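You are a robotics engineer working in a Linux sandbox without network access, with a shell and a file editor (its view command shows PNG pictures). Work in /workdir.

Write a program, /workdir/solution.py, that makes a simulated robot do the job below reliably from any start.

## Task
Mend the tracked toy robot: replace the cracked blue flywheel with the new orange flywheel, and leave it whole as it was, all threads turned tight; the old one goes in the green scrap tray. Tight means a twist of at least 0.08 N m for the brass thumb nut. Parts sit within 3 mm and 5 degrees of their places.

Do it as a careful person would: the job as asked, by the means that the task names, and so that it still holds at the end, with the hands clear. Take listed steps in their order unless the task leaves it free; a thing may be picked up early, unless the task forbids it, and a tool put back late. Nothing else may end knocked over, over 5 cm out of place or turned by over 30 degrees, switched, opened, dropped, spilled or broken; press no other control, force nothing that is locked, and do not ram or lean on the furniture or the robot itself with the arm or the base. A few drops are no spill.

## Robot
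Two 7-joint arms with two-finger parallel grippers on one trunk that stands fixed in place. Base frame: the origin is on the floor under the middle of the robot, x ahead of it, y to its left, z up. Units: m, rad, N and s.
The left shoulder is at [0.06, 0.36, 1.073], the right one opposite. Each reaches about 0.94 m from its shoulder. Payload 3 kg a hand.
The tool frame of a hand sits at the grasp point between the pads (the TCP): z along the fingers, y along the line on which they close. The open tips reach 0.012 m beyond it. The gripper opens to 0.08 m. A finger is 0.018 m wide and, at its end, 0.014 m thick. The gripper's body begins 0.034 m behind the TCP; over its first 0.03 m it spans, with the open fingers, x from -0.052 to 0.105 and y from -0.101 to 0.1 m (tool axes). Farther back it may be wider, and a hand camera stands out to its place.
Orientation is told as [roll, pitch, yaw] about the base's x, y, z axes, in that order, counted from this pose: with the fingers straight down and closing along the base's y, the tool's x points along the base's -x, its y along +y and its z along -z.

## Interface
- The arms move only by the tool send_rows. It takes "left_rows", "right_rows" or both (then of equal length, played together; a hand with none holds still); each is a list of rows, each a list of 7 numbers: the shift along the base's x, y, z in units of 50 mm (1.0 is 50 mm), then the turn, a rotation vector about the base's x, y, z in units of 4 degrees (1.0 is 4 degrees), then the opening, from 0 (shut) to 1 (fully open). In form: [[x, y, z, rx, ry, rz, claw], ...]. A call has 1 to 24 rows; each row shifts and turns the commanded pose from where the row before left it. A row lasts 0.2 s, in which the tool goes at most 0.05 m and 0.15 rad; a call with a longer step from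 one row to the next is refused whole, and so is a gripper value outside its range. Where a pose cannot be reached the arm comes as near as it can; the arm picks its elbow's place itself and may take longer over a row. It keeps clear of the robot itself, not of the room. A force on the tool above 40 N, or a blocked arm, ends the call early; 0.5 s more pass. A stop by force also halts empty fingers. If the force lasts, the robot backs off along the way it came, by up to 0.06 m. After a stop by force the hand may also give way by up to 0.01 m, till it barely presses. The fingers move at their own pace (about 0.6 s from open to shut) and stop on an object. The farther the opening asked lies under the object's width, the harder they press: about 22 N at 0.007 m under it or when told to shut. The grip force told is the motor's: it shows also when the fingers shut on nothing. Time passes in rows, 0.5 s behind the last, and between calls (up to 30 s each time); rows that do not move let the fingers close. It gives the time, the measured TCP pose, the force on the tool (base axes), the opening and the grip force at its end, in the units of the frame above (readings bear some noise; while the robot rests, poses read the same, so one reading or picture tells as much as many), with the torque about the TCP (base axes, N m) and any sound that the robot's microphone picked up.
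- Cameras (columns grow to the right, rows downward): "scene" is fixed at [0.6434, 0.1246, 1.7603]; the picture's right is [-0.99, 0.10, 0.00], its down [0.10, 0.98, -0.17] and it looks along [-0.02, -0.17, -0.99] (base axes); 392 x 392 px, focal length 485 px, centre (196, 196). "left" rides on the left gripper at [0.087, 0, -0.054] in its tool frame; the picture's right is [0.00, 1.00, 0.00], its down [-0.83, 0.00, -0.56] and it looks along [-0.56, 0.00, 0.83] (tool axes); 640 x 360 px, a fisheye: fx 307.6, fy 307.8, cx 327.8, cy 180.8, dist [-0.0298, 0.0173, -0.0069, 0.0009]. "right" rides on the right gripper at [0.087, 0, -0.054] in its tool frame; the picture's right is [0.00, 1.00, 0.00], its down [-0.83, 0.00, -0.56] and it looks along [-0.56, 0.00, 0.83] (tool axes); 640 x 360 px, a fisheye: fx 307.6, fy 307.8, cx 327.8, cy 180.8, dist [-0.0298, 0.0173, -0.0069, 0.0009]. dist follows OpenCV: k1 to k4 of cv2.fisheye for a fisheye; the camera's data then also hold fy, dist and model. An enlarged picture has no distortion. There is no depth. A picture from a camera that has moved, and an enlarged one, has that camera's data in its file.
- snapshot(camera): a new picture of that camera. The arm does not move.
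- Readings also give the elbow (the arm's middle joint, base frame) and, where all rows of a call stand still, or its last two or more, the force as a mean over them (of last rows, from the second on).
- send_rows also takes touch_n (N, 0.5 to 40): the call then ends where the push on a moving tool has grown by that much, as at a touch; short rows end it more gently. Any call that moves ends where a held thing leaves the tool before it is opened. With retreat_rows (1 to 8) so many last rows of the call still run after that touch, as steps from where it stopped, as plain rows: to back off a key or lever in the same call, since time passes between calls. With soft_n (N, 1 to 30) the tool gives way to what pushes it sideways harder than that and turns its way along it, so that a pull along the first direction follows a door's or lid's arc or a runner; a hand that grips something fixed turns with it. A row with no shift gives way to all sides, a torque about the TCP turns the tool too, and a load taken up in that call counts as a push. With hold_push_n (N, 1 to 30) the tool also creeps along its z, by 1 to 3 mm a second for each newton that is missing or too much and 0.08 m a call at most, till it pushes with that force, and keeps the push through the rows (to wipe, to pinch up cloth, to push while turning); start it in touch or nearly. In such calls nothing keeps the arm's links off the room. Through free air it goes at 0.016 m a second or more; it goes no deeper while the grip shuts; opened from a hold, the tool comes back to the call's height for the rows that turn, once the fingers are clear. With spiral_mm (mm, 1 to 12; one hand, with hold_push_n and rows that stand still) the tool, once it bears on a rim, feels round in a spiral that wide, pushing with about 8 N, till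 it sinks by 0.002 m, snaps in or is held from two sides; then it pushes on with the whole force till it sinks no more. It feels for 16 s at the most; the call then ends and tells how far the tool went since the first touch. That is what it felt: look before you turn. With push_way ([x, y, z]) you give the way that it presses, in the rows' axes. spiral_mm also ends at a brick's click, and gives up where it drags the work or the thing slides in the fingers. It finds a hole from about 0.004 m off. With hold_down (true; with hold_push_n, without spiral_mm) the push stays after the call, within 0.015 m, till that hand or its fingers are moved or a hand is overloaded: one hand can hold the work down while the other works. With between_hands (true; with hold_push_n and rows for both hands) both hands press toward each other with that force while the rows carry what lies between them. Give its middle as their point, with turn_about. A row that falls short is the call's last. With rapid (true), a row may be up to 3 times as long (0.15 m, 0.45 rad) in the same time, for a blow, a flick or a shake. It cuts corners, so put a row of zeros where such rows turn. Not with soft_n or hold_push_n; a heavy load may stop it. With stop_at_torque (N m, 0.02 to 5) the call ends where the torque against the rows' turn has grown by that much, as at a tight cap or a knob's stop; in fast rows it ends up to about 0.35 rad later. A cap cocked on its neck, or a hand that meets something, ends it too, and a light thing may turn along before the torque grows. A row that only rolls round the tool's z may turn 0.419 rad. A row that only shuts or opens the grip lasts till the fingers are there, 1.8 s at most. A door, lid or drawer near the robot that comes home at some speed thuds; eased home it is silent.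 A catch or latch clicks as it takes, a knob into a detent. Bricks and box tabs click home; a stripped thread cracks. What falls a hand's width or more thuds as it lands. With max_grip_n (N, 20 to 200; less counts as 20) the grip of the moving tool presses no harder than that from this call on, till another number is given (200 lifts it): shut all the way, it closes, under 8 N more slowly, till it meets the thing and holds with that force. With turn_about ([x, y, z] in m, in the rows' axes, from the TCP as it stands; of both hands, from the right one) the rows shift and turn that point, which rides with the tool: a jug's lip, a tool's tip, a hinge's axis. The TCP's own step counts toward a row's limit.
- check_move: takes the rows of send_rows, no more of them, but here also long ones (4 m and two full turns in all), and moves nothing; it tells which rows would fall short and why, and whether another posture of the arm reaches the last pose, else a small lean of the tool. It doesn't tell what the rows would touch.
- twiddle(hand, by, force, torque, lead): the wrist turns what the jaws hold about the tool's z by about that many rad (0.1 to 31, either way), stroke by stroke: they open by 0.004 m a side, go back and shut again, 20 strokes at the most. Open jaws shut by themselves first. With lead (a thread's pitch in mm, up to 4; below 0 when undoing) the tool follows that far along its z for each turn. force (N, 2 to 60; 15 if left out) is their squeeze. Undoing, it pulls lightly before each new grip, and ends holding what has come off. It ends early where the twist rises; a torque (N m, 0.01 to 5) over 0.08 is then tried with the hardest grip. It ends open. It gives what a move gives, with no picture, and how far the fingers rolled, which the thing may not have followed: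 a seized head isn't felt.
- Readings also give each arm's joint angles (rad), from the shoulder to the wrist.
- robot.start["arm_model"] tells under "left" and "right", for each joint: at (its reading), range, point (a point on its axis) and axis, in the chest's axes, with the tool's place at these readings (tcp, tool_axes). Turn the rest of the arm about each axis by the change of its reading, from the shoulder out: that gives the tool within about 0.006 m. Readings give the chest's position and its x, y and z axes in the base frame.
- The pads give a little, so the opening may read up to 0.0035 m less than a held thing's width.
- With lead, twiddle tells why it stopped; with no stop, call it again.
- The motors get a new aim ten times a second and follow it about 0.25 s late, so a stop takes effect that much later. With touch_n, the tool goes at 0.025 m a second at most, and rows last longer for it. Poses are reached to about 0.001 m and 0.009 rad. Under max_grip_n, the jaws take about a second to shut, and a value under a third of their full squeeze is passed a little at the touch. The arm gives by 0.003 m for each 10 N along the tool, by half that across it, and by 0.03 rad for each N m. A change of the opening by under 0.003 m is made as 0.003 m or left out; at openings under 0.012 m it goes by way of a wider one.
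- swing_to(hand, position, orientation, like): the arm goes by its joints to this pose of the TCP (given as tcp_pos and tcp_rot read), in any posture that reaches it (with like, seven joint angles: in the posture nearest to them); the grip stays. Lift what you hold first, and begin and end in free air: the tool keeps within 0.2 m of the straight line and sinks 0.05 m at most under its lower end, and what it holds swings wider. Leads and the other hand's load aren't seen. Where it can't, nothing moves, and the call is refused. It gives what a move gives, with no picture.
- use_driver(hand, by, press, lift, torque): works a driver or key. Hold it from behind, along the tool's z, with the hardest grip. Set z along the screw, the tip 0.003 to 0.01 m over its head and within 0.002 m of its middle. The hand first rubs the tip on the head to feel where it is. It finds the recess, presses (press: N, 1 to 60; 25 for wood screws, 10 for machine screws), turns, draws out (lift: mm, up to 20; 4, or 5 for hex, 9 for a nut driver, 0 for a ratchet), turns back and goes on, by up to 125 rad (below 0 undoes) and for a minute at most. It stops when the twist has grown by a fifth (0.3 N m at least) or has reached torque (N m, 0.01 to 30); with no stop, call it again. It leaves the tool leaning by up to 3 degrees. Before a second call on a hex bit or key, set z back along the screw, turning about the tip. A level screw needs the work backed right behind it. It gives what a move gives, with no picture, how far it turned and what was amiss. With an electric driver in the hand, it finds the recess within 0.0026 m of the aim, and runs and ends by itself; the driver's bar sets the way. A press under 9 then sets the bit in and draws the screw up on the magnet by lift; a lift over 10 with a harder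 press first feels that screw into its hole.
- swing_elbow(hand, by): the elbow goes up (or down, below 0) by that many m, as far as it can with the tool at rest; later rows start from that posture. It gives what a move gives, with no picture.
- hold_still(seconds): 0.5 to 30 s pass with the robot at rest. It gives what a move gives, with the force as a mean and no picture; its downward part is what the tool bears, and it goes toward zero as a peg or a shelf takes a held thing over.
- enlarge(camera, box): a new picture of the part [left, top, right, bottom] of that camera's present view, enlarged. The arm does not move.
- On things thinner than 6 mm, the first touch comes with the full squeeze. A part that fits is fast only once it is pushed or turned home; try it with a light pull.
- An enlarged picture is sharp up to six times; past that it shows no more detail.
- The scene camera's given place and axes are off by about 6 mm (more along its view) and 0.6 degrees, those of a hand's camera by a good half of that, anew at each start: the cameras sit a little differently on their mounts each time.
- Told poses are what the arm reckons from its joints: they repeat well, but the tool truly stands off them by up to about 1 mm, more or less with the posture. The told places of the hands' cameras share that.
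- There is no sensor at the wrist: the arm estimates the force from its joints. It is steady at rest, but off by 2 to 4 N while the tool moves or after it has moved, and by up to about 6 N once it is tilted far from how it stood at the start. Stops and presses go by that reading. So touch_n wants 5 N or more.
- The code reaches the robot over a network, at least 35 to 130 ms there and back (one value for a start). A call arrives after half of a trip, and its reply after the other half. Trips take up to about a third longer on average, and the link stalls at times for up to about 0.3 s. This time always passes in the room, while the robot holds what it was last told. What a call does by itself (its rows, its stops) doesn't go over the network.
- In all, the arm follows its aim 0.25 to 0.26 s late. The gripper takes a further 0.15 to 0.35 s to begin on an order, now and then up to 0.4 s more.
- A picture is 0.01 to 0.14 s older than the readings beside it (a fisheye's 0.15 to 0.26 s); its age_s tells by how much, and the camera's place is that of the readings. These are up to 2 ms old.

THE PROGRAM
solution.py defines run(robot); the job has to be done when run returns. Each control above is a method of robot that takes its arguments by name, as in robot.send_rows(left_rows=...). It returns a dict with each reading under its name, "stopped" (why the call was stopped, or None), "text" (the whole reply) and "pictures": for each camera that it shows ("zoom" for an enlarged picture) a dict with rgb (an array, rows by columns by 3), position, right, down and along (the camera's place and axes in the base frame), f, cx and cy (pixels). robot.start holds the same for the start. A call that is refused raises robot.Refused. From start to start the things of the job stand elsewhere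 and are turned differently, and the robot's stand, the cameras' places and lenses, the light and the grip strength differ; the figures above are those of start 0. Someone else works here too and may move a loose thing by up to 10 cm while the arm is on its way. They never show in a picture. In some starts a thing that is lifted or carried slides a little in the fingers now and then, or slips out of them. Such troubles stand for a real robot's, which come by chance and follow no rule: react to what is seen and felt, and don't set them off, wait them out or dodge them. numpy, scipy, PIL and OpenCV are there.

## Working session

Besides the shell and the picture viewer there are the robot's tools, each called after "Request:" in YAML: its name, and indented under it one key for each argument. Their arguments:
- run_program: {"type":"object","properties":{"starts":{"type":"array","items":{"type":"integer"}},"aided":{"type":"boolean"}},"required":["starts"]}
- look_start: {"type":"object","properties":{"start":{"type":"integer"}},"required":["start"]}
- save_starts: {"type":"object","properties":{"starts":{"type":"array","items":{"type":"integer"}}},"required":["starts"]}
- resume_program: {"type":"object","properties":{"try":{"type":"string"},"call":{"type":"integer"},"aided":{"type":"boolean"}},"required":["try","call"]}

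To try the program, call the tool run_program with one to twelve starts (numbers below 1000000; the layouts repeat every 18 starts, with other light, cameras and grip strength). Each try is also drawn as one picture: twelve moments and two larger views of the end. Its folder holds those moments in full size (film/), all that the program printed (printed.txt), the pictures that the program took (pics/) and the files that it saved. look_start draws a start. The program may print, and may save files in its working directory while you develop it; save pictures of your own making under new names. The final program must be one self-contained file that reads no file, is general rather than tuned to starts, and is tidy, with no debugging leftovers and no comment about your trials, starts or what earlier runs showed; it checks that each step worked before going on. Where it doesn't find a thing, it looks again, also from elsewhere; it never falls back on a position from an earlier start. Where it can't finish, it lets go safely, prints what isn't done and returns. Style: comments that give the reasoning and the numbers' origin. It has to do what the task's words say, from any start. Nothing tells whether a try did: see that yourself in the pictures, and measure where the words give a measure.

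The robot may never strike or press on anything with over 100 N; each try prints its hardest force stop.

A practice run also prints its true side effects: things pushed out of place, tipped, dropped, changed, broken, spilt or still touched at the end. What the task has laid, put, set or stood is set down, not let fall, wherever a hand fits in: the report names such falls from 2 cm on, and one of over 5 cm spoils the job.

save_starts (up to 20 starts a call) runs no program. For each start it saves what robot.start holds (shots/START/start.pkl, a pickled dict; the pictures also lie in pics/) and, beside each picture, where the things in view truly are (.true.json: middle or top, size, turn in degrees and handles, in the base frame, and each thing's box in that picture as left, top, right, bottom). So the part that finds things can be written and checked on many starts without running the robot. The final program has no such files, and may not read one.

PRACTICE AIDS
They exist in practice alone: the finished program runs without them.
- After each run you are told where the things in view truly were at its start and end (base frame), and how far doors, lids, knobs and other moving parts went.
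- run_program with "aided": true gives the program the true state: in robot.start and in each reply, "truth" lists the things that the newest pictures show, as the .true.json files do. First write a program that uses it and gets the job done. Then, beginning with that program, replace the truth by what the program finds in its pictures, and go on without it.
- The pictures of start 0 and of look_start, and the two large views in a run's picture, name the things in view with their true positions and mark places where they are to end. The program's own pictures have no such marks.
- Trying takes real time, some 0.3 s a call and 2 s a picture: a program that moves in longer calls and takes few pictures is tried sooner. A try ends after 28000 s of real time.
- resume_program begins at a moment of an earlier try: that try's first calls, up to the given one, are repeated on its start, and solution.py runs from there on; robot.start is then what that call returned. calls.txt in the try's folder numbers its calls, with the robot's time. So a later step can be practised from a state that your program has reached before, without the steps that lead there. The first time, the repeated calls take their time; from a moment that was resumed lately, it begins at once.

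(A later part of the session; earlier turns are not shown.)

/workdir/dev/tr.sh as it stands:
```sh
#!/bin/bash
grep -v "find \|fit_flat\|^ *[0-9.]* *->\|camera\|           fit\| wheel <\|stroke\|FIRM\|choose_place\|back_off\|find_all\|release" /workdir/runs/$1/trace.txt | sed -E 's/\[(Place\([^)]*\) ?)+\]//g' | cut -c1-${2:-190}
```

Request:
run_program:
  starts: [369,370,371,372,373,374,375,376,377]
  aided: true

```text
start 369: the program ran to its end; ended at 761 s after 442 calls; force stops 0; side effects: none; picture: runs/067_start369/film.png
truly, at the start (base frame, m): tracked toy robot middle [0.743, 0.108, 0.833], turned -125.0 degrees; orange flywheel middle [0.692, 0.271, 0.805], turned -138.0 degrees; brass thumb nut middle [0.746, 0.112, 0.863], turned -125.0 degrees; cracked blue flywheel middle [0.746, 0.112, 0.851], turned -125.0 degrees; green scrap tray top [0.69, -0.08, 0.804], turned -87.0 degrees; green scrap tray middle [0.69, -0.08, 0.813], turned -87.0 degrees; blue score dial middle [0.903, -0.119, 0.817], turned to 0.0 degrees (shut 0.0, open 200.0); red score dial middle [0.903, -0.027, 0.817], turned to 0.0 degrees (shut 0.0, open 200.0); trophy cup middle [0.885, 0.1, 0.853], turned -100.0 degrees
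truly, at the end (base frame, m): tracked toy robot middle [0.742, 0.109, 0.833], turned -125.0 degrees; orange flywheel middle [0.745, 0.113, 0.851], turned -126.0 degrees; brass thumb nut middle [0.708, 0.054, 0.808], turned 3.0 degrees; cracked blue flywheel middle [0.711, -0.064, 0.809], turned -138.0 degrees; green scrap tray top [0.691, -0.08, 0.804], turned -88.0 degrees
truly, parts that move: blue score dial turns from 0 (shut) to 200 (open) degrees: 0 at the start, 0 to 0 on the way, 0 at the end; red score dial turns from 0 (shut) to 200 (open) degrees: 0 at the start, 0 to 0 on the way, 0 at the end; white flipper toy robot rear wheels turns from 0 (shut) to 360 (open) degrees: -0 at the start, -0 to -0 on the way, -0 at the end; grey scoop of the white robot turns from 0 (shut) to 70 (open) degrees: -0 at the start, -0 to -0 on the way, -0 at the end; white flipper toy robot front wheels turns from 0 (shut) to 360 (open) degrees: -0 at the start, -0 to -0 on the way, -0 at the end
The blue flywheel has slipped.
The thumb nut has slipped.
lay the thumb nut ready again: the thumb nut is not where it was.
The thumb nut has slipped.
The thumb nut has slipped.
The thumb nut has slipped.
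put the nut back on: there was no way to take the thumb nut where it lay.
put the nut back on: there was no way to take the thumb nut where it lay.
put the nut back on: there was no way to take the thumb nut where it lay.
put the nut back on: there was no way to take the thumb nut where it lay.
put the nut back on: there was no way to take the thumb nut where it lay.
put the nut back on: there was no way to take the thumb nut where it lay.
put the nut back on: there was no way to take the thumb nut where it lay.
Could not find the things again. Not done: the nut tightened on it, the finished toy checked.

start 370: the program ran to its end; ended at 546 s after 356 calls; force stops 0; side effects: none; picture: runs/067_start370/film.png
truly, at the start (base frame, m): tracked toy robot middle [0.704, -0.034, 0.833], turned -147.0 degrees; orange flywheel middle [0.602, 0.091, 0.805], turned -87.0 degrees; brass thumb nut middle [0.708, -0.031, 0.863], turned -147.0 degrees; cracked blue flywheel middle [0.708, -0.031, 0.851], turned -147.0 degrees; green scrap tray top [0.69, -0.23, 0.804], turned -87.0 degrees; green scrap tray middle [0.69, -0.23, 0.813], turned -87.0 degrees; blue armour brick middle [0.89, 0.275, 0.842], turned 10.0 degrees
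truly, at the end (base frame, m): 
truly, parts that move: red score dial turns from 0 (shut) to 200 (open) degrees: 0 at the start, 0 to 0 on the way, 0 at the end; white flipper toy robot rear wheels turns from 0 (shut) to 360 (open) degrees: -0 at the start, -0 to -0 on the way, -0 at the end; blue score dial turns from 0 (shut) to 200 (open) degrees: 0 at the start, 0 to 0 on the way, 0 at the end; grey scoop of the white robot turns from 0 (shut) to 70 (open) degrees: -0 at the start, -0 to -0 on the way, -0 at the end; white flipper toy robot front wheels turns from 0 (shut) to 360 (open) degrees: -0 at the start, -0 to -0 on the way, -0 at the end
The thumb nut has slipped.
The blue flywheel has slipped.
The blue flywheel has slipped.
The toy robot is mended.

start 371: the program ran to its end; ended at 506 s after 340 calls; force stops 0; side effects: none; picture: runs/067_start371/film.png
truly, at the start (base frame, m): tracked toy robot middle [0.602, 0.088, 0.833], turned -126.0 degrees; orange flywheel middle [0.719, 0.007, 0.805], turned -176.0 degrees; brass thumb nut middle [0.605, 0.092, 0.863], turned -126.0 degrees; cracked blue flywheel middle [0.605, 0.092, 0.851], turned -126.0 degrees; green scrap tray top [0.64, -0.13, 0.804], turned -87.0 degrees; green scrap tray middle [0.64, -0.13, 0.813], turned -87.0 degrees; blue score dial middle [0.853, -0.168, 0.817], turned to 0.0 degrees (shut 0.0, open 200.0); red score dial middle [0.853, -0.077, 0.817], turned to 0.0 degrees (shut 0.0, open 200.0); trophy cup middle [0.835, 0.05, 0.853], turned -100.0 degrees; blue armour brick middle [0.84, 0.375, 0.842], turned 10.0 degrees; white flipper toy robot rear wheels middle [0.844, 0.375, 0.811], turned to -0.0 degrees (shut 0.0, open 360.0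)
truly, at the end (base frame, m): tracked toy robot middle [0.603, 0.091, 0.833], turned -128.0 degrees; orange flywheel middle [0.606, 0.094, 0.851], turned -126.0 degrees; brass thumb nut middle [0.606, 0.094, 0.863], turned 79.0 degrees; cracked blue flywheel middle [0.638, -0.13, 0.809], turned -117.0 degrees; green scrap tray top [0.64, -0.131, 0.804], turned -87.0 degrees
truly, parts that move: blue score dial turns from 0 (shut) to 200 (open) degrees: 0 at the start, 0 to 0 on the way, 0 at the end; red score dial turns from 0 (shut) to 200 (open) degrees: 0 at the start, 0 to 0 on the way, 0 at the end; white flipper toy robot rear wheels turns from 0 (shut) to 360 (open) degrees: -0 at the start, -0 to -0 on the way, -0 at the end; grey scoop of the white robot turns from 0 (shut) to 70 (open) degrees: -0 at the start, -0 to -0 on the way, -0 at the end; white flipper toy robot front wheels turns from 0 (shut) to 360 (open) degrees: -0 at the start, -0 to -0 on the way, -0 at the end
The blue flywheel has slipped.
The blue flywheel has slipped.
The thumb nut has slipped.
The toy robot is mended.

start 372: the program ran to its end; ended at 613 s after 402 calls; force stops 0; side effects: none; picture: runs/067_start372/film.png
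truly, at the start (base frame, m): tracked toy robot middle [0.68, -0.011, 0.833], turned -155.0 degrees; orange flywheel middle [0.732, 0.138, 0.805], turned -6.0 degrees; brass thumb nut middle [0.685, -0.009, 0.863], turned -155.0 degrees; cracked blue flywheel middle [0.685, -0.01, 0.851], turned -155.0 degrees; green scrap tray top [0.64, -0.18, 0.804], turned -87.0 degrees; green scrap tray middle [0.64, -0.18, 0.813], turned -87.0 degrees; blue armour brick middle [0.841, 0.325, 0.842], turned 10.0 degrees; white flipper toy robot rear wheels middle [0.844, 0.325, 0.811], turned to -0.0 degrees (shut 0.0, open 360.0); white flipper toy robot middle [0.881, 0.332, 0.819], turned 10.0 degrees; trophy cup middle [0.835, 0.0, 0.853], turned -100.0 degrees; grey scoop of the white robot middle [0.898, 0.335, 0.824], turned to -0.0 degrees (shut 0.0, open 70.0); white flipper toy robot front wheels middle [0.888, 0.333, 0.811], turned to -0.0 degrees (shut 0.0, open 360.0); blue score dial middle [0.853, -0.219, 0.817], turned to 0.0 degrees (shut 0.0, open 200.0); red score dial middle [0.853, -0.127, 0.817], turned to 0.0 degrees (shut 0.0, open 200.0)
truly, at the end (base frame, m): tracked toy robot middle [0.672, -0.012, 0.833], turned -154.0 degrees; orange flywheel middle [0.676, -0.01, 0.851], turned 27.0 degrees; brass thumb nut middle [0.676, -0.011, 0.863], turned 126.0 degrees; cracked blue flywheel middle [0.646, -0.181, 0.809], turned -178.0 degrees; green scrap tray top [0.645, -0.183, 0.804], turned -87.0 degrees
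truly, parts that move: white flipper toy robot rear wheels turns from 0 (shut) to 360 (open) degrees: -0 at the start, -0 to -0 on the way, -0 at the end; grey scoop of the white robot turns from 0 (shut) to 70 (open) degrees: -0 at the start, -0 to -0 on the way, -0 at the end; white flipper toy robot front wheels turns from 0 (shut) to 360 (open) degrees: -0 at the start, -0 to -0 on the way, -0 at the end; blue score dial turns from 0 (shut) to 200 (open) degrees: 0 at the start, 0 to 0 on the way, 0 at the end; red score dial turns from 0 (shut) to 200 (open) degrees: 0 at the start, 0 to 0 on the way, 0 at the end; dial turns from 0 (shut) to 355 (open) degrees: 0 at the start, 0 to 0 on the way, 0 at the end; bell plunger slides from 0 (shut) to 6 (open) mm: -0 at the start, -0 to -0 on the way, -0 at the end
The blue flywheel has slipped.
put on the new wheel: the orange flywheel could not be seen from enough sides.
The orange flywheel has slipped.
The toy robot is mended.

start 373: the program ran to its end; ended at 548 s after 354 calls; force stops 0; side effects: none; picture: runs/067_start373/film.png
truly, at the start (base frame, m): tracked toy robot middle [0.653, -0.03, 0.833], turned -180.0 degrees; orange flywheel middle [0.772, 0.182, 0.805], turned -95.0 degrees; brass thumb nut middle [0.658, -0.03, 0.863], turned -180.0 degrees; cracked blue flywheel middle [0.657, -0.03, 0.851], turned -180.0 degrees; green scrap tray top [0.69, -0.23, 0.804], turned -87.0 degrees; green scrap tray middle [0.69, -0.23, 0.813], turned -87.0 degrees
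truly, at the end (base frame, m): tracked toy robot middle [0.638, -0.034, 0.833], turned 169.0 degrees; orange flywheel middle [0.642, -0.035, 0.851], turned 171.0 degrees; brass thumb nut middle [0.642, -0.035, 0.863], turned 120.0 degrees; cracked blue flywheel middle [0.689, -0.229, 0.809], turned -167.0 degrees; green scrap tray top [0.69, -0.23, 0.804], turned -87.0 degrees
truly, parts that move: red score dial turns from 0 (shut) to 200 (open) degrees: 0 at the start, 0 to 0 on the way, 0 at the end; blue score dial turns from 0 (shut) to 200 (open) degrees: 0 at the start, 0 to 0 on the way, 0 at the end; white flipper toy robot rear wheels turns from 0 (shut) to 360 (open) degrees: -0 at the start, -0 to -0 on the way, -0 at the end; grey scoop of the white robot turns from 0 (shut) to 70 (open) degrees: -0 at the start, -0 to -0 on the way, -0 at the end; white flipper toy robot front wheels turns from 0 (shut) to 360 (open) degrees: -0 at the start, -0 to -0 on the way, -0 at the end; dial turns from 0 (shut) to 355 (open) degrees: 0 at the start, 0 to 0 on the way, 0 at the end; bell plunger slides from 0 (shut) to 6 (open) mm: -0 at the start, -0 to -0 on the way, -0 at the end
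The thumb nut has slipped.
The thumb nut has slipped.
The thumb nut has slipped.
The toy robot is mended.

start 374: the program ran to its end; ended at 2047 s after 933 calls; force stops 0; side effects: flywheel nut on the floor; picture: runs/067_start374/film.png
truly, at the start (base frame, m): tracked toy robot middle [0.751, 0.059, 0.833], turned -173.0 degrees; orange flywheel middle [0.771, 0.199, 0.805], turned 112.0 degrees; brass thumb nut middle [0.756, 0.059, 0.863], turned -173.0 degrees; cracked blue flywheel middle [0.756, 0.059, 0.851], turned -173.0 degrees; green scrap tray top [0.74, -0.08, 0.804], turned -87.0 degrees; green scrap tray middle [0.74, -0.08, 0.813], turned -87.0 degrees
truly, at the end (base frame, m): tracked toy robot middle [0.747, 0.059, 0.833], turned -172.0 degrees; orange flywheel middle [0.774, 0.201, 0.805], turned 110.0 degrees; cracked blue flywheel middle [0.751, 0.059, 0.851], turned -172.0 degrees; green scrap tray top [0.74, -0.08, 0.804], turned -87.0 degrees
truly, parts that move: red score dial turns from 0 (shut) to 200 (open) degrees: 0 at the start, 0 to 0 on the way, 0 at the end; blue score dial turns from 0 (shut) to 200 (open) degrees: 0 at the start, 0 to 0 on the way, 0 at the end; white flipper toy robot rear wheels turns from 0 (shut) to 360 (open) degrees: -0 at the start, -0 to -0 on the way, -0 at the end; grey scoop of the white robot turns from 0 (shut) to 70 (open) degrees: -0 at the start, -0 to -0 on the way, -0 at the end; white flipper toy robot front wheels turns from 0 (shut) to 360 (open) degrees: -0 at the start, -0 to -0 on the way, -0 at the end
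The thumb nut has slipped.
find the things again: the thumb nut is nowhere to be seen.
find the things again: the thumb nut is nowhere to be seen.
find the things again: the thumb nut is nowhere to be seen.
find the things again: the thumb nut is nowhere to be seen.
find the things again: the thumb nut is nowhere to be seen.
find the things again: the thumb nut is nowhere to be seen.
find the things again: the thumb nut is nowhere to be seen.
find the things again: the thumb nut is nowhere to be seen.
find the things again: the thumb nut is nowhere to be seen.
find the things again: the thumb nut is nowhere to be seen.
find the things again: the thumb nut is nowhere to be seen.
find the things again: the thumb nut is nowhere to be seen.
Could not find the things again. Not done: the old wheel laid in the tray, the new wheel put on, the nut tightened on it, the finished toy checked.

start 375: the program ran to its end; ended at 627 s after 503 calls; force stops 4, the hardest at 90 N; side effects: none; picture: runs/067_start375/film.png
truly, at the start (base frame, m): tracked toy robot middle [0.745, 0.02, 0.833], turned -80.0 degrees; orange flywheel middle [0.722, 0.163, 0.805], turned 115.0 degrees; brass thumb nut middle [0.744, 0.024, 0.863], turned -80.0 degrees; cracked blue flywheel middle [0.744, 0.024, 0.851], turned -80.0 degrees; green scrap tray top [0.79, -0.13, 0.804], turned -87.0 degrees; green scrap tray middle [0.79, -0.13, 0.813], turned -87.0 degrees
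truly, at the end (base frame, m): tracked toy robot middle [0.783, 0.112, 0.833], turned -107.0 degrees; orange flywheel middle [0.785, 0.116, 0.851], turned 73.0 degrees; brass thumb nut middle [0.784, 0.116, 0.863], turned -98.0 degrees; cracked blue flywheel middle [0.789, -0.129, 0.809], turned -98.0 degrees; green scrap tray top [0.79, -0.13, 0.804], turned -87.0 degrees
truly, parts that move: red score dial turns from 0 (shut) to 200 (open) degrees: 0 at the start, 0 to 0 on the way, 0 at the end; blue score dial turns from 0 (shut) to 200 (open) degrees: 0 at the start, 0 to 0 on the way, 0 at the end; white flipper toy robot rear wheels turns from 0 (shut) to 360 (open) degrees: -0 at the start, -0 to -0 on the way, -0 at the end; white flipper toy robot front wheels turns from 0 (shut) to 360 (open) degrees: -0 at the start, -0 to -0 on the way, -0 at the end; grey scoop of the white robot turns from 0 (shut) to 70 (open) degrees: -0 at the start, -0 to -0 on the way, -0 at the end
take off the nut: the nut is not free of the thread yet.
The thumb nut has slipped.
The orange flywheel has slipped.
The orange flywheel has slipped.
put the nut back on: the stud is not where it was.
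put the nut back on: the stud is not where it was.
put the nut back on: the stud is not where it was.
The toy robot is mended.

start 376: the program ran to its end; ended at 580 s after 369 calls; force stops 0; side effects: none; picture: runs/067_start376/film.png
truly, at the start (base frame, m): tracked toy robot middle [0.554, 0.069, 0.833], turned -120.0 degrees; orange flywheel middle [0.687, 0.139, 0.805], turned -83.0 degrees; brass thumb nut middle [0.557, 0.073, 0.863], turned -120.0 degrees; cracked blue flywheel middle [0.557, 0.073, 0.851], turned -120.0 degrees; green scrap tray top [0.59, -0.08, 0.804], turned -87.0 degrees; green scrap tray middle [0.59, -0.08, 0.813], turned -87.0 degrees; blue score dial middle [0.803, -0.119, 0.817], turned to 0.0 degrees (shut 0.0, open 200.0); trophy cup middle [0.785, 0.1, 0.853], turned -100.0 degrees; blue armour brick middle [0.791, 0.425, 0.842], turned 10.0 degrees; red score dial middle [0.803, -0.027, 0.817], turned to 0.0 degrees (shut 0.0, open 200.0); white flipper toy robot rear wheels middle [0.794, 0.425, 0.811], turned to -0.0 degrees (shut 0.0, open 360.0); white flipper toy robot middle [0.831, 0.432, 0.819], turned 10.0 degrees; grey scoop of the white robot middle [0.848, 0.435, 0.824], turned to -0.0 degrees (shut 0.0, open 70.0); white flipper toy robot front wheels middle [0.838, 0.433, 0.811], turned to -0.0 degrees (shut 0.0, open 360.0)
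truly, at the end (base frame, m): tracked toy robot middle [0.555, 0.07, 0.833], turned -121.0 degrees; orange flywheel middle [0.558, 0.074, 0.851], turned -121.0 degrees; brass thumb nut middle [0.557, 0.074, 0.863], turned 158.0 degrees; cracked blue flywheel middle [0.589, -0.081, 0.809], turned -120.0 degrees; green scrap tray top [0.59, -0.08, 0.804], turned -87.0 degrees
truly, parts that move: blue score dial turns from 0 (shut) to 200 (open) degrees: 0 at the start, 0 to 0 on the way, 0 at the end; red score dial turns from 0 (shut) to 200 (open) degrees: 0 at the start, 0 to 0 on the way, 0 at the end; white flipper toy robot rear wheels turns from 0 (shut) to 360 (open) degrees: -0 at the start, -0 to -0 on the way, -0 at the end; grey scoop of the white robot turns from 0 (shut) to 70 (open) degrees: -0 at the start, -0 to -0 on the way, -0 at the end; white flipper toy robot front wheels turns from 0 (shut) to 360 (open) degrees: -0 at the start, -0 to -0 on the way, -0 at the end
The thumb nut has slipped.
put the nut back on: the thumb nut is not seen between the fingers.
The thumb nut has slipped.
The thumb nut has slipped.
The thumb nut has slipped.
The toy robot is mended.

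start 377: the program ran to its end; ended at 487 s after 325 calls; force stops 0; side effects: none; picture: runs/067_start377/film.png
truly, at the start (base frame, m): tracked toy robot middle [0.724, 0.013, 0.833], turned -88.0 degrees; orange flywheel middle [0.873, 0.07, 0.805], turned -4.0 degrees; brass thumb nut middle [0.724, 0.017, 0.863], turned -88.0 degrees; cracked blue flywheel middle [0.724, 0.017, 0.851], turned -88.0 degrees; green scrap tray top [0.79, -0.13, 0.804], turned -87.0 degrees; green scrap tray middle [0.79, -0.13, 0.813], turned -87.0 degrees
truly, at the end (base frame, m): tracked toy robot middle [0.728, 0.016, 0.833], turned -103.0 degrees; orange flywheel middle [0.729, 0.021, 0.851], turned -104.0 degrees; brass thumb nut middle [0.729, 0.021, 0.863], turned 46.0 degrees; cracked blue flywheel middle [0.789, -0.13, 0.809], turned -100.0 degrees; green scrap tray top [0.79, -0.13, 0.804], turned -87.0 degrees
truly, parts that move: red score dial turns from 0 (shut) to 200 (open) degrees: 0 at the start, 0 to 0 on the way, 0 at the end; blue score dial turns from 0 (shut) to 200 (open) degrees: 0 at the start, 0 to 0 on the way, 0 at the end; white flipper toy robot rear wheels turns from 0 (shut) to 360 (open) degrees: -0 at the start, -0 to -0 on the way, -0 at the end; white flipper toy robot front wheels turns from 0 (shut) to 360 (open) degrees: -0 at the start, -0 to -0 on the way, -0 at the end; grey scoop of the white robot turns from 0 (shut) to 70 (open) degrees: -0 at the start, -0 to -0 on the way, -0 at the end
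The toy robot is mended.
```

```bash
cd /workdir; dev/tr.sh 067_start375 250 | grep -v "STATE\|UNWIND" | sed -n '/remove_nut/,/scrap_old/p' | grep -v "fit pic" | head -50; grep "STOP" runs/067_start375/trace.txt | grep -v "changed by" | cut -c1-260; grep "toy <" runs/067_start375/trace.txt | grep "s 0.[5-9]" | awk '{print $1,$5,$6,$9}' | tr '\n' ';'
```

```text
  59.9 remove_nut
  61.8   over_nut -> [-3.7065 1.0935]
  61.8   nut_rise -> 0.0000
  61.8   loosen [-3.7065 1.0935]
  67.3     nut_rise -> 0.0004
  72.1     nut_rise -> 0.0005
  77.1     nut_rise -> 0.0005
  82.6     nut_rise -> 0.0006
  82.6   spin [-3.7065 1.0935] 2.2500
 108.1   nut_rise -> 0.0031
 108.1   spin [-3.7065 1.0935] 2.2500
 134.1   nut_rise -> 0.0053
 134.1   spin [-3.7065 1.0935] 1.1840
 151.4   set_aside nut
 151.4     take nut 
 151.4       choose_grip nut  -> Grip(left lean 0.00 yaw -1.38 w 0.024)
 151.4       close_on nut Grip(left lean 0.00 yaw -1.38 w 0.024)
 160.6       try_lifting_nut left
 164.1 PRINT Trying to take off the nut: the nut is not free of the thread yet.
 165.5 remove_nut
 166.9   over_nut -> [-3.7075 1.0425]
 166.9   nut_rise -> 0.0060
 166.9   spin [-3.7075 1.0425] -1
 181.5   nut_rise -> 0.0053
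 181.5   spin [-3.7075 1.0425] 1.1957
 196.6   set_aside nut
 196.6     take nut 
 196.6       choose_grip nut  -> Grip(left lean 0.00 yaw -1.38 w 0.024)
 196.6       close_on nut Grip(left lean 0.00 yaw -1.38 w 0.024)
 205.8       try_lifting_nut left
 208.5     lay left 
 211.0       DROP nut [0.7942 0.1113 0.845 ]
 211.0 PRINT Trying to take off the nut: the left hand was stopped on its way.
 211.0   PRINT The thumb nut has slipped out of the fingers.
 219.9     TUMBLED pic47 nut <[0.7799, 0.0885, 0.8189] yaw -7.2 tilt 6.8 s 0.59> 2.2s
 219.9 scrap_old
 428.3     STOP left stopped in row 15 (left hand): the force on the tool passed its limit at 54 goal [ 0.7627  0.1494  0.8286 -0.0008  0.0024  0.5663  0.    ] at [0.7634 0.1177 0.8761] F [-1.8  1.   4.5] gap 0.0228
 429.8     STOP left stopped in row 5 (left hand): the force on the tool passed its limit at 58  goal [ 0.7627  0.1495  0.8286 -0.0008  0.0024  0.543   0.    ] at [0.7641 0.12   0.8755] F [-3.1  1.9  5.5] gap 0.0228
 451.5     STOP left stopped in row 14 (left hand): the force on the tool passed its limit at 49 goal [ 0.7177  0.0145  0.8286 -0.0008  0.0024  0.532   0.    ] at [0.7375 0.0493 0.8764] F [-0.5  0.2  0.9] gap 0.0228
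 473.9     STOP left stopped in row 14 (left hand): the force on the tool passed its limit at 90 goal [ 0.7926  0.1347  0.8286 -0.0008  0.0024  0.1919  0.    ] at [0.7855 0.1178 0.8751] F [0.7 0.5 1.6] gap 0.0232
30.8 <[0.7437, 0.0245, -80.6;61.8 <[0.7441, 0.024, -79.9;67.3 <[0.7443, 0.0245, -75.8;72.1 <[0.7432, 0.0252, -76.8;77.1 <[0.7442, 0.025, -76.2;82.6 <[0.7432, 0.0248, -76.9;166.9 <[0.7425, 0.024, -73.3;219.9 <[0.7433, 0.0235, -73.4;301.9 <[0.7432, 0.0236, -73.5;333.1 <[0.7433, 0.0236, -73.4;370.9 <[0.7441, 0.0242, -72.1;429.8 <[0.764, 0.1204, -64.5;451.5 <[0.7329, 0.0491, -56.0;473.9 <[0.7822, 0.1182, -86.3;574.5 <[0.7841, 0.1169, -92.4;580.4 <[0.7837, 0.117, -92.9;585.6 <[0.7841, 0.1169, -92.6;590.6 <[0.784, 0.117, -92.5;595.5 <[0.785, 0.1162, -91.1;599.9 <[0.7841, 0.1156, -92.4;605.1 <[0.7844, 0.1169, -92.3;610.2 <[0.7852, 0.1164, -90.9;615.5 <[0.7851, 0.1162, -91.1;619.8 <[0.7845, 0.1168, -107.1;621.5 <[0.7845, 0.1165, -107.2;625.8 <[0.7848, 0.116, -107.2;
```

```bash
cd /workdir; wc -l src/*.py; dev/tr.sh 067_start375 250 | sed -n '/mount nut/,$p' | head -120
```

```text
   116 src/a_head.py
   443 src/b_vision.py
   213 src/c_hand.py
   145 src/d_map.py
   361 src/e_job.py
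   667 src/f_steps.py
  1945 total
 384.6 mount nut
 384.6   take nut 
 384.6     look_closely nut
 392.1       fit pic98 nut <[0.7803, 0.0884, 0.8144] yaw -7.6 tilt 0.4 s 0.93> off [-0.0, 0.2, -0.5]
 392.1     choose_grip nut  -> Grip(left lean 0.00 yaw 0.48 w 0.024)
 392.1     close_on nut Grip(left lean 0.00 yaw 0.48 w 0.024)
 395.5       fit pic99 nut <[0.7798, 0.0882, 0.8141] yaw -7.5 tilt 0.2 s 0.88> off [-0.5, -0.3, -0.3]
 399.0       fit pic100 nut <[0.7796, 0.0888, 0.8142] yaw -7.5 tilt 0.3 s 0.41> off [-0.2, 0.7, -0.0]
 401.6     fit pic101 nut <[0.7796, 0.0888, 0.8218] yaw -7.7 tilt 0.2 s 0.71> off [0.3, 0.4, -0.4]
 405.2   inspect_stud left -> [0.7435, 0.0235, 0.867]
 405.2   fit pic103 nut <[0.7442, 0.0241, 0.9032] yaw -7.8 tilt 0.2 s 0.95> off [-0.1, -0.2, 0.3]
 412.0   fit pic104 nut <[0.7441, 0.0232, 0.8793] yaw -7.8 tilt 0.1 s 0.95> off [0.3, 0.3, -0.9]
 415.1   fit pic105 stud <[0.7356, 0.0247, 0.8611] yaw -0.0 tilt 0.2 s 0.19> off [-7.9, 1.2, -6.1]
 415.1 PRINT Trying to put the nut back on: the stud is not where it was.
 415.1 STATE 296
 415.1 set_aside nut
 415.1   take nut 
 415.1   lay left 
 428.3     STOP left stopped in row 15 (left hand): the force on the tool passed its limit at 54 goal [ 0.7627  0.1494  0.8286 -0.0008  0.0024  0.5663  0.    ] at [0.7634 0.1177 0.8761] F [-1.8  1.   4.5] gap 0.0228
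 428.3 PRINT Trying to lay the nut aside: the left hand was stopped on its way.
 428.3 set_aside nut
 428.3   take nut 
 428.3   lay left 
 429.8     STOP left stopped in row 5 (left hand): the force on the tool passed its limit at 58  goal [ 0.7627  0.1495  0.8286 -0.0008  0.0024  0.543   0.    ] at [0.7641 0.12   0.8755] F [-3.1  1.9  5.5] gap 0.0228
 429.8 STATE 312
 429.8 mount nut
 429.8   take nut 
 438.1   fit pic144 stud <[0.7551, 0.12, 0.8618] yaw 0.0 tilt 0.2 s 0.18> off [-8.8, -0.4, -4.9]
 438.1 PRINT Trying to put the nut back on: the stud is not where it was.
 438.1 STATE 337
 438.1 set_aside nut
 438.1   take nut 
 438.1   lay left 
 451.5     STOP left stopped in row 14 (left hand): the force on the tool passed its limit at 49 goal [ 0.7177  0.0145  0.8286 -0.0008  0.0024  0.532   0.    ] at [0.7375 0.0493 0.8764] F [-0.5  0.2  0.9] gap 0.0228
 451.5 PRINT Trying to lay the nut aside: the left hand was stopped on its way.
 451.5 STATE 353
 451.5 mount nut
 451.5   take nut 
 460.4   fit pic183 stud <[0.7331, 0.0537, 0.8692] yaw -0.0 tilt 0.0 s 0.07> off [0.2, 4.6, 1.9]
 460.4 PRINT Trying to put the nut back on: the stud is not where it was.
 460.4 STATE 379
 460.4 set_aside nut
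 460.4   take nut 
 460.4   lay left 
 473.9     STOP left stopped in row 14 (left hand): the force on the tool passed its limit at 90 goal [ 0.7926  0.1347  0.8286 -0.0008  0.0024  0.1919  0.    ] at [0.7855 0.1178 0.8751] F [0.7 0.5 1.6] gap 0.0232
 473.9 PRINT Trying to lay the nut aside: the left hand was stopped on its way.
 473.9 STATE 394
 473.9 mount nut
 473.9   take nut 
 482.2   inspect_stud left -> [0.7824, 0.1177, 0.8667]
 482.2   fit pic223 nut <[0.7777, 0.1169, 0.913] yaw -23.7 tilt 1.7 s 0.96> off [-3.9, -1.2, 10.1]
 487.2   fit pic224 nut <[0.7829, 0.118, 0.8804] yaw -23.6 tilt 0.0 s 0.94> off [0.1, 0.4, 0.2]
 490.2   inspect_stud left -> [0.7822, 0.1178, 0.8666]
 490.2   fit pic226 nut <[0.7816, 0.1169, 0.9024] yaw -23.5 tilt 0.1 s 0.99> off [-0.3, -0.0, -0.4]
 494.1   fit pic227 nut <[0.7825, 0.1174, 0.8766] yaw -23.5 tilt 0.5 s 0.96> off [0.2, -0.1, 0.2]
 495.9   STOP left stopped in row 5 (left hand): the force on the tool changed by as much as w goal [ 0.7864  0.1185  0.8596  0.0081 -0.0188  0.246   0.    ] at [0.786  0.1183 0.8683] F [-0.2  0.8  1.4] gap 0.0232
 495.9   lower_onto left [0.7822, 0.1178, 0.8758] -> True
 498.9   fit pic228 nut <[0.7826, 0.1175, 0.8752] yaw -23.5 tilt 0.2 s 0.94> off [0.1, 0.1, -1.2]
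 498.9 STATE 414
 498.9 tighten
 502.6   over_nut -> [-3.5734 1.1766]
 502.6   fit pic229 nut <[0.7827, 0.1175, 0.8762] yaw -23.5 tilt 0.1 s 0.89> off [0.1, -0.0, 0.9]
 502.6   nut_rise -> 0.0063
 502.6   spin [-3.5734 1.1766] -1.8500
 526.5   fit pic230 nut <[0.7829, 0.1169, 0.8743] yaw -30.7 tilt 0.2 s 0.85> off [0.2, -0.6, 0.0]
 526.5   nut_rise -> 0.0044
 526.5   spin [-3.5734 1.1766] -1.8500
 550.5   fit pic231 nut <[0.7837, 0.1169, 0.8726] yaw -34.8 tilt 0.2 s 0.85> off [0.9, 0.0, 0.1]
 550.5   nut_rise -> 0.0027
 550.5   spin [-3.5734 1.1766] -1.8500
 574.5   fit pic232 nut <[0.7843, 0.1166, 0.8708] yaw -40.0 tilt 0.1 s 0.86> off [0.5, -0.3, 0.1]
 574.5   nut_rise -> 0.0009
 574.5   fit pic233 nut <[0.7844, 0.1166, 0.8708] yaw -39.9 tilt 0.0 s 0.89> off [0.1, -0.0, 0.0]
 574.5   nut_rise -> 0.0009
 580.4   fit pic235 nut <[0.7839, 0.1171, 0.8709] yaw -47.8 tilt 0.1 s 0.87> off [-0.4, 0.6, 0.1]
 580.4   nut_rise -> 0.0008
 585.6   fit pic237 nut <[0.7841, 0.1169, 0.8704] yaw -40.9 tilt 0.1 s 0.84> off [0.2, -0.2, -0.4]
 585.6   nut_rise -> 0.0007
 590.6   fit pic239 nut <[0.784, 0.1169, 0.8706] yaw -34.8 tilt 0.0 s 0.79> off [-0.1, -0.0, 0.3]
 590.6   nut_rise -> 0.0007
 595.5   fit pic241 nut <[0.7841, 0.1169, 0.8705] yaw -28.1 tilt 0.0 s 0.81> off [0.1, 0.0, 0.0]
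 595.5   nut_rise -> 0.0007
 599.9   fit pic243 nut <[0.7843, 0.1167, 0.8705] yaw -36.2 tilt 0.2 s 0.84> off [0.2, -0.2, 0.0]
 599.9   nut_rise -> 0.0006
 605.1   fit pic245 nut <[0.7844, 0.1168, 0.8702] yaw -44.3 tilt 0.2 s 0.85> off [0.1, 0.1, -0.2]
 605.1   nut_rise -> 0.0004
 610.2   fit pic247 nut <[0.7843, 0.1168, 0.8704] yaw -51.9 tilt 0.1 s 0.79> off [-0.1, 0.1, 0.3]
 610.2   nut_rise -> 0.0004
 615.5   fit pic249 nut <[0.7842, 0.1167, 0.8704] yaw -59.5 tilt 0.2 s 0.81> off [-0.1, -0.1, 0.0]
 615.5   nut_rise -> 0.0004
 619.8   fit pic251 nut <[0.7847, 0.1168, 0.8703] yaw -60.6 tilt 0.1 s 0.85> off [0.5, 0.1, -0.0]
 619.8   nut_rise -> 0.0004
 621.5   fit pic253 nut <[0.7849, 0.1167, 0.8702] yaw -60.5 tilt 0.3 s 0.83> off [0.2, -0.0, -0.1]
 621.5   nut_rise -> 0.0002
 621.5 STATE 496
 621.5 lug_error -> -0.0023
 621.5 last_look
 625.8       fit pic258 nut <[0.7847, 0.116, 0.8714] yaw -60.6 tilt 1.1 s 0.72> off [-0.2, -0.8, 1.2]
 625.8 STATE 503
 625.8 lug_error -> 0.0070
 625.8 PRINT The toy robot is mended.
 625.8 END pictures 260 real 815
```

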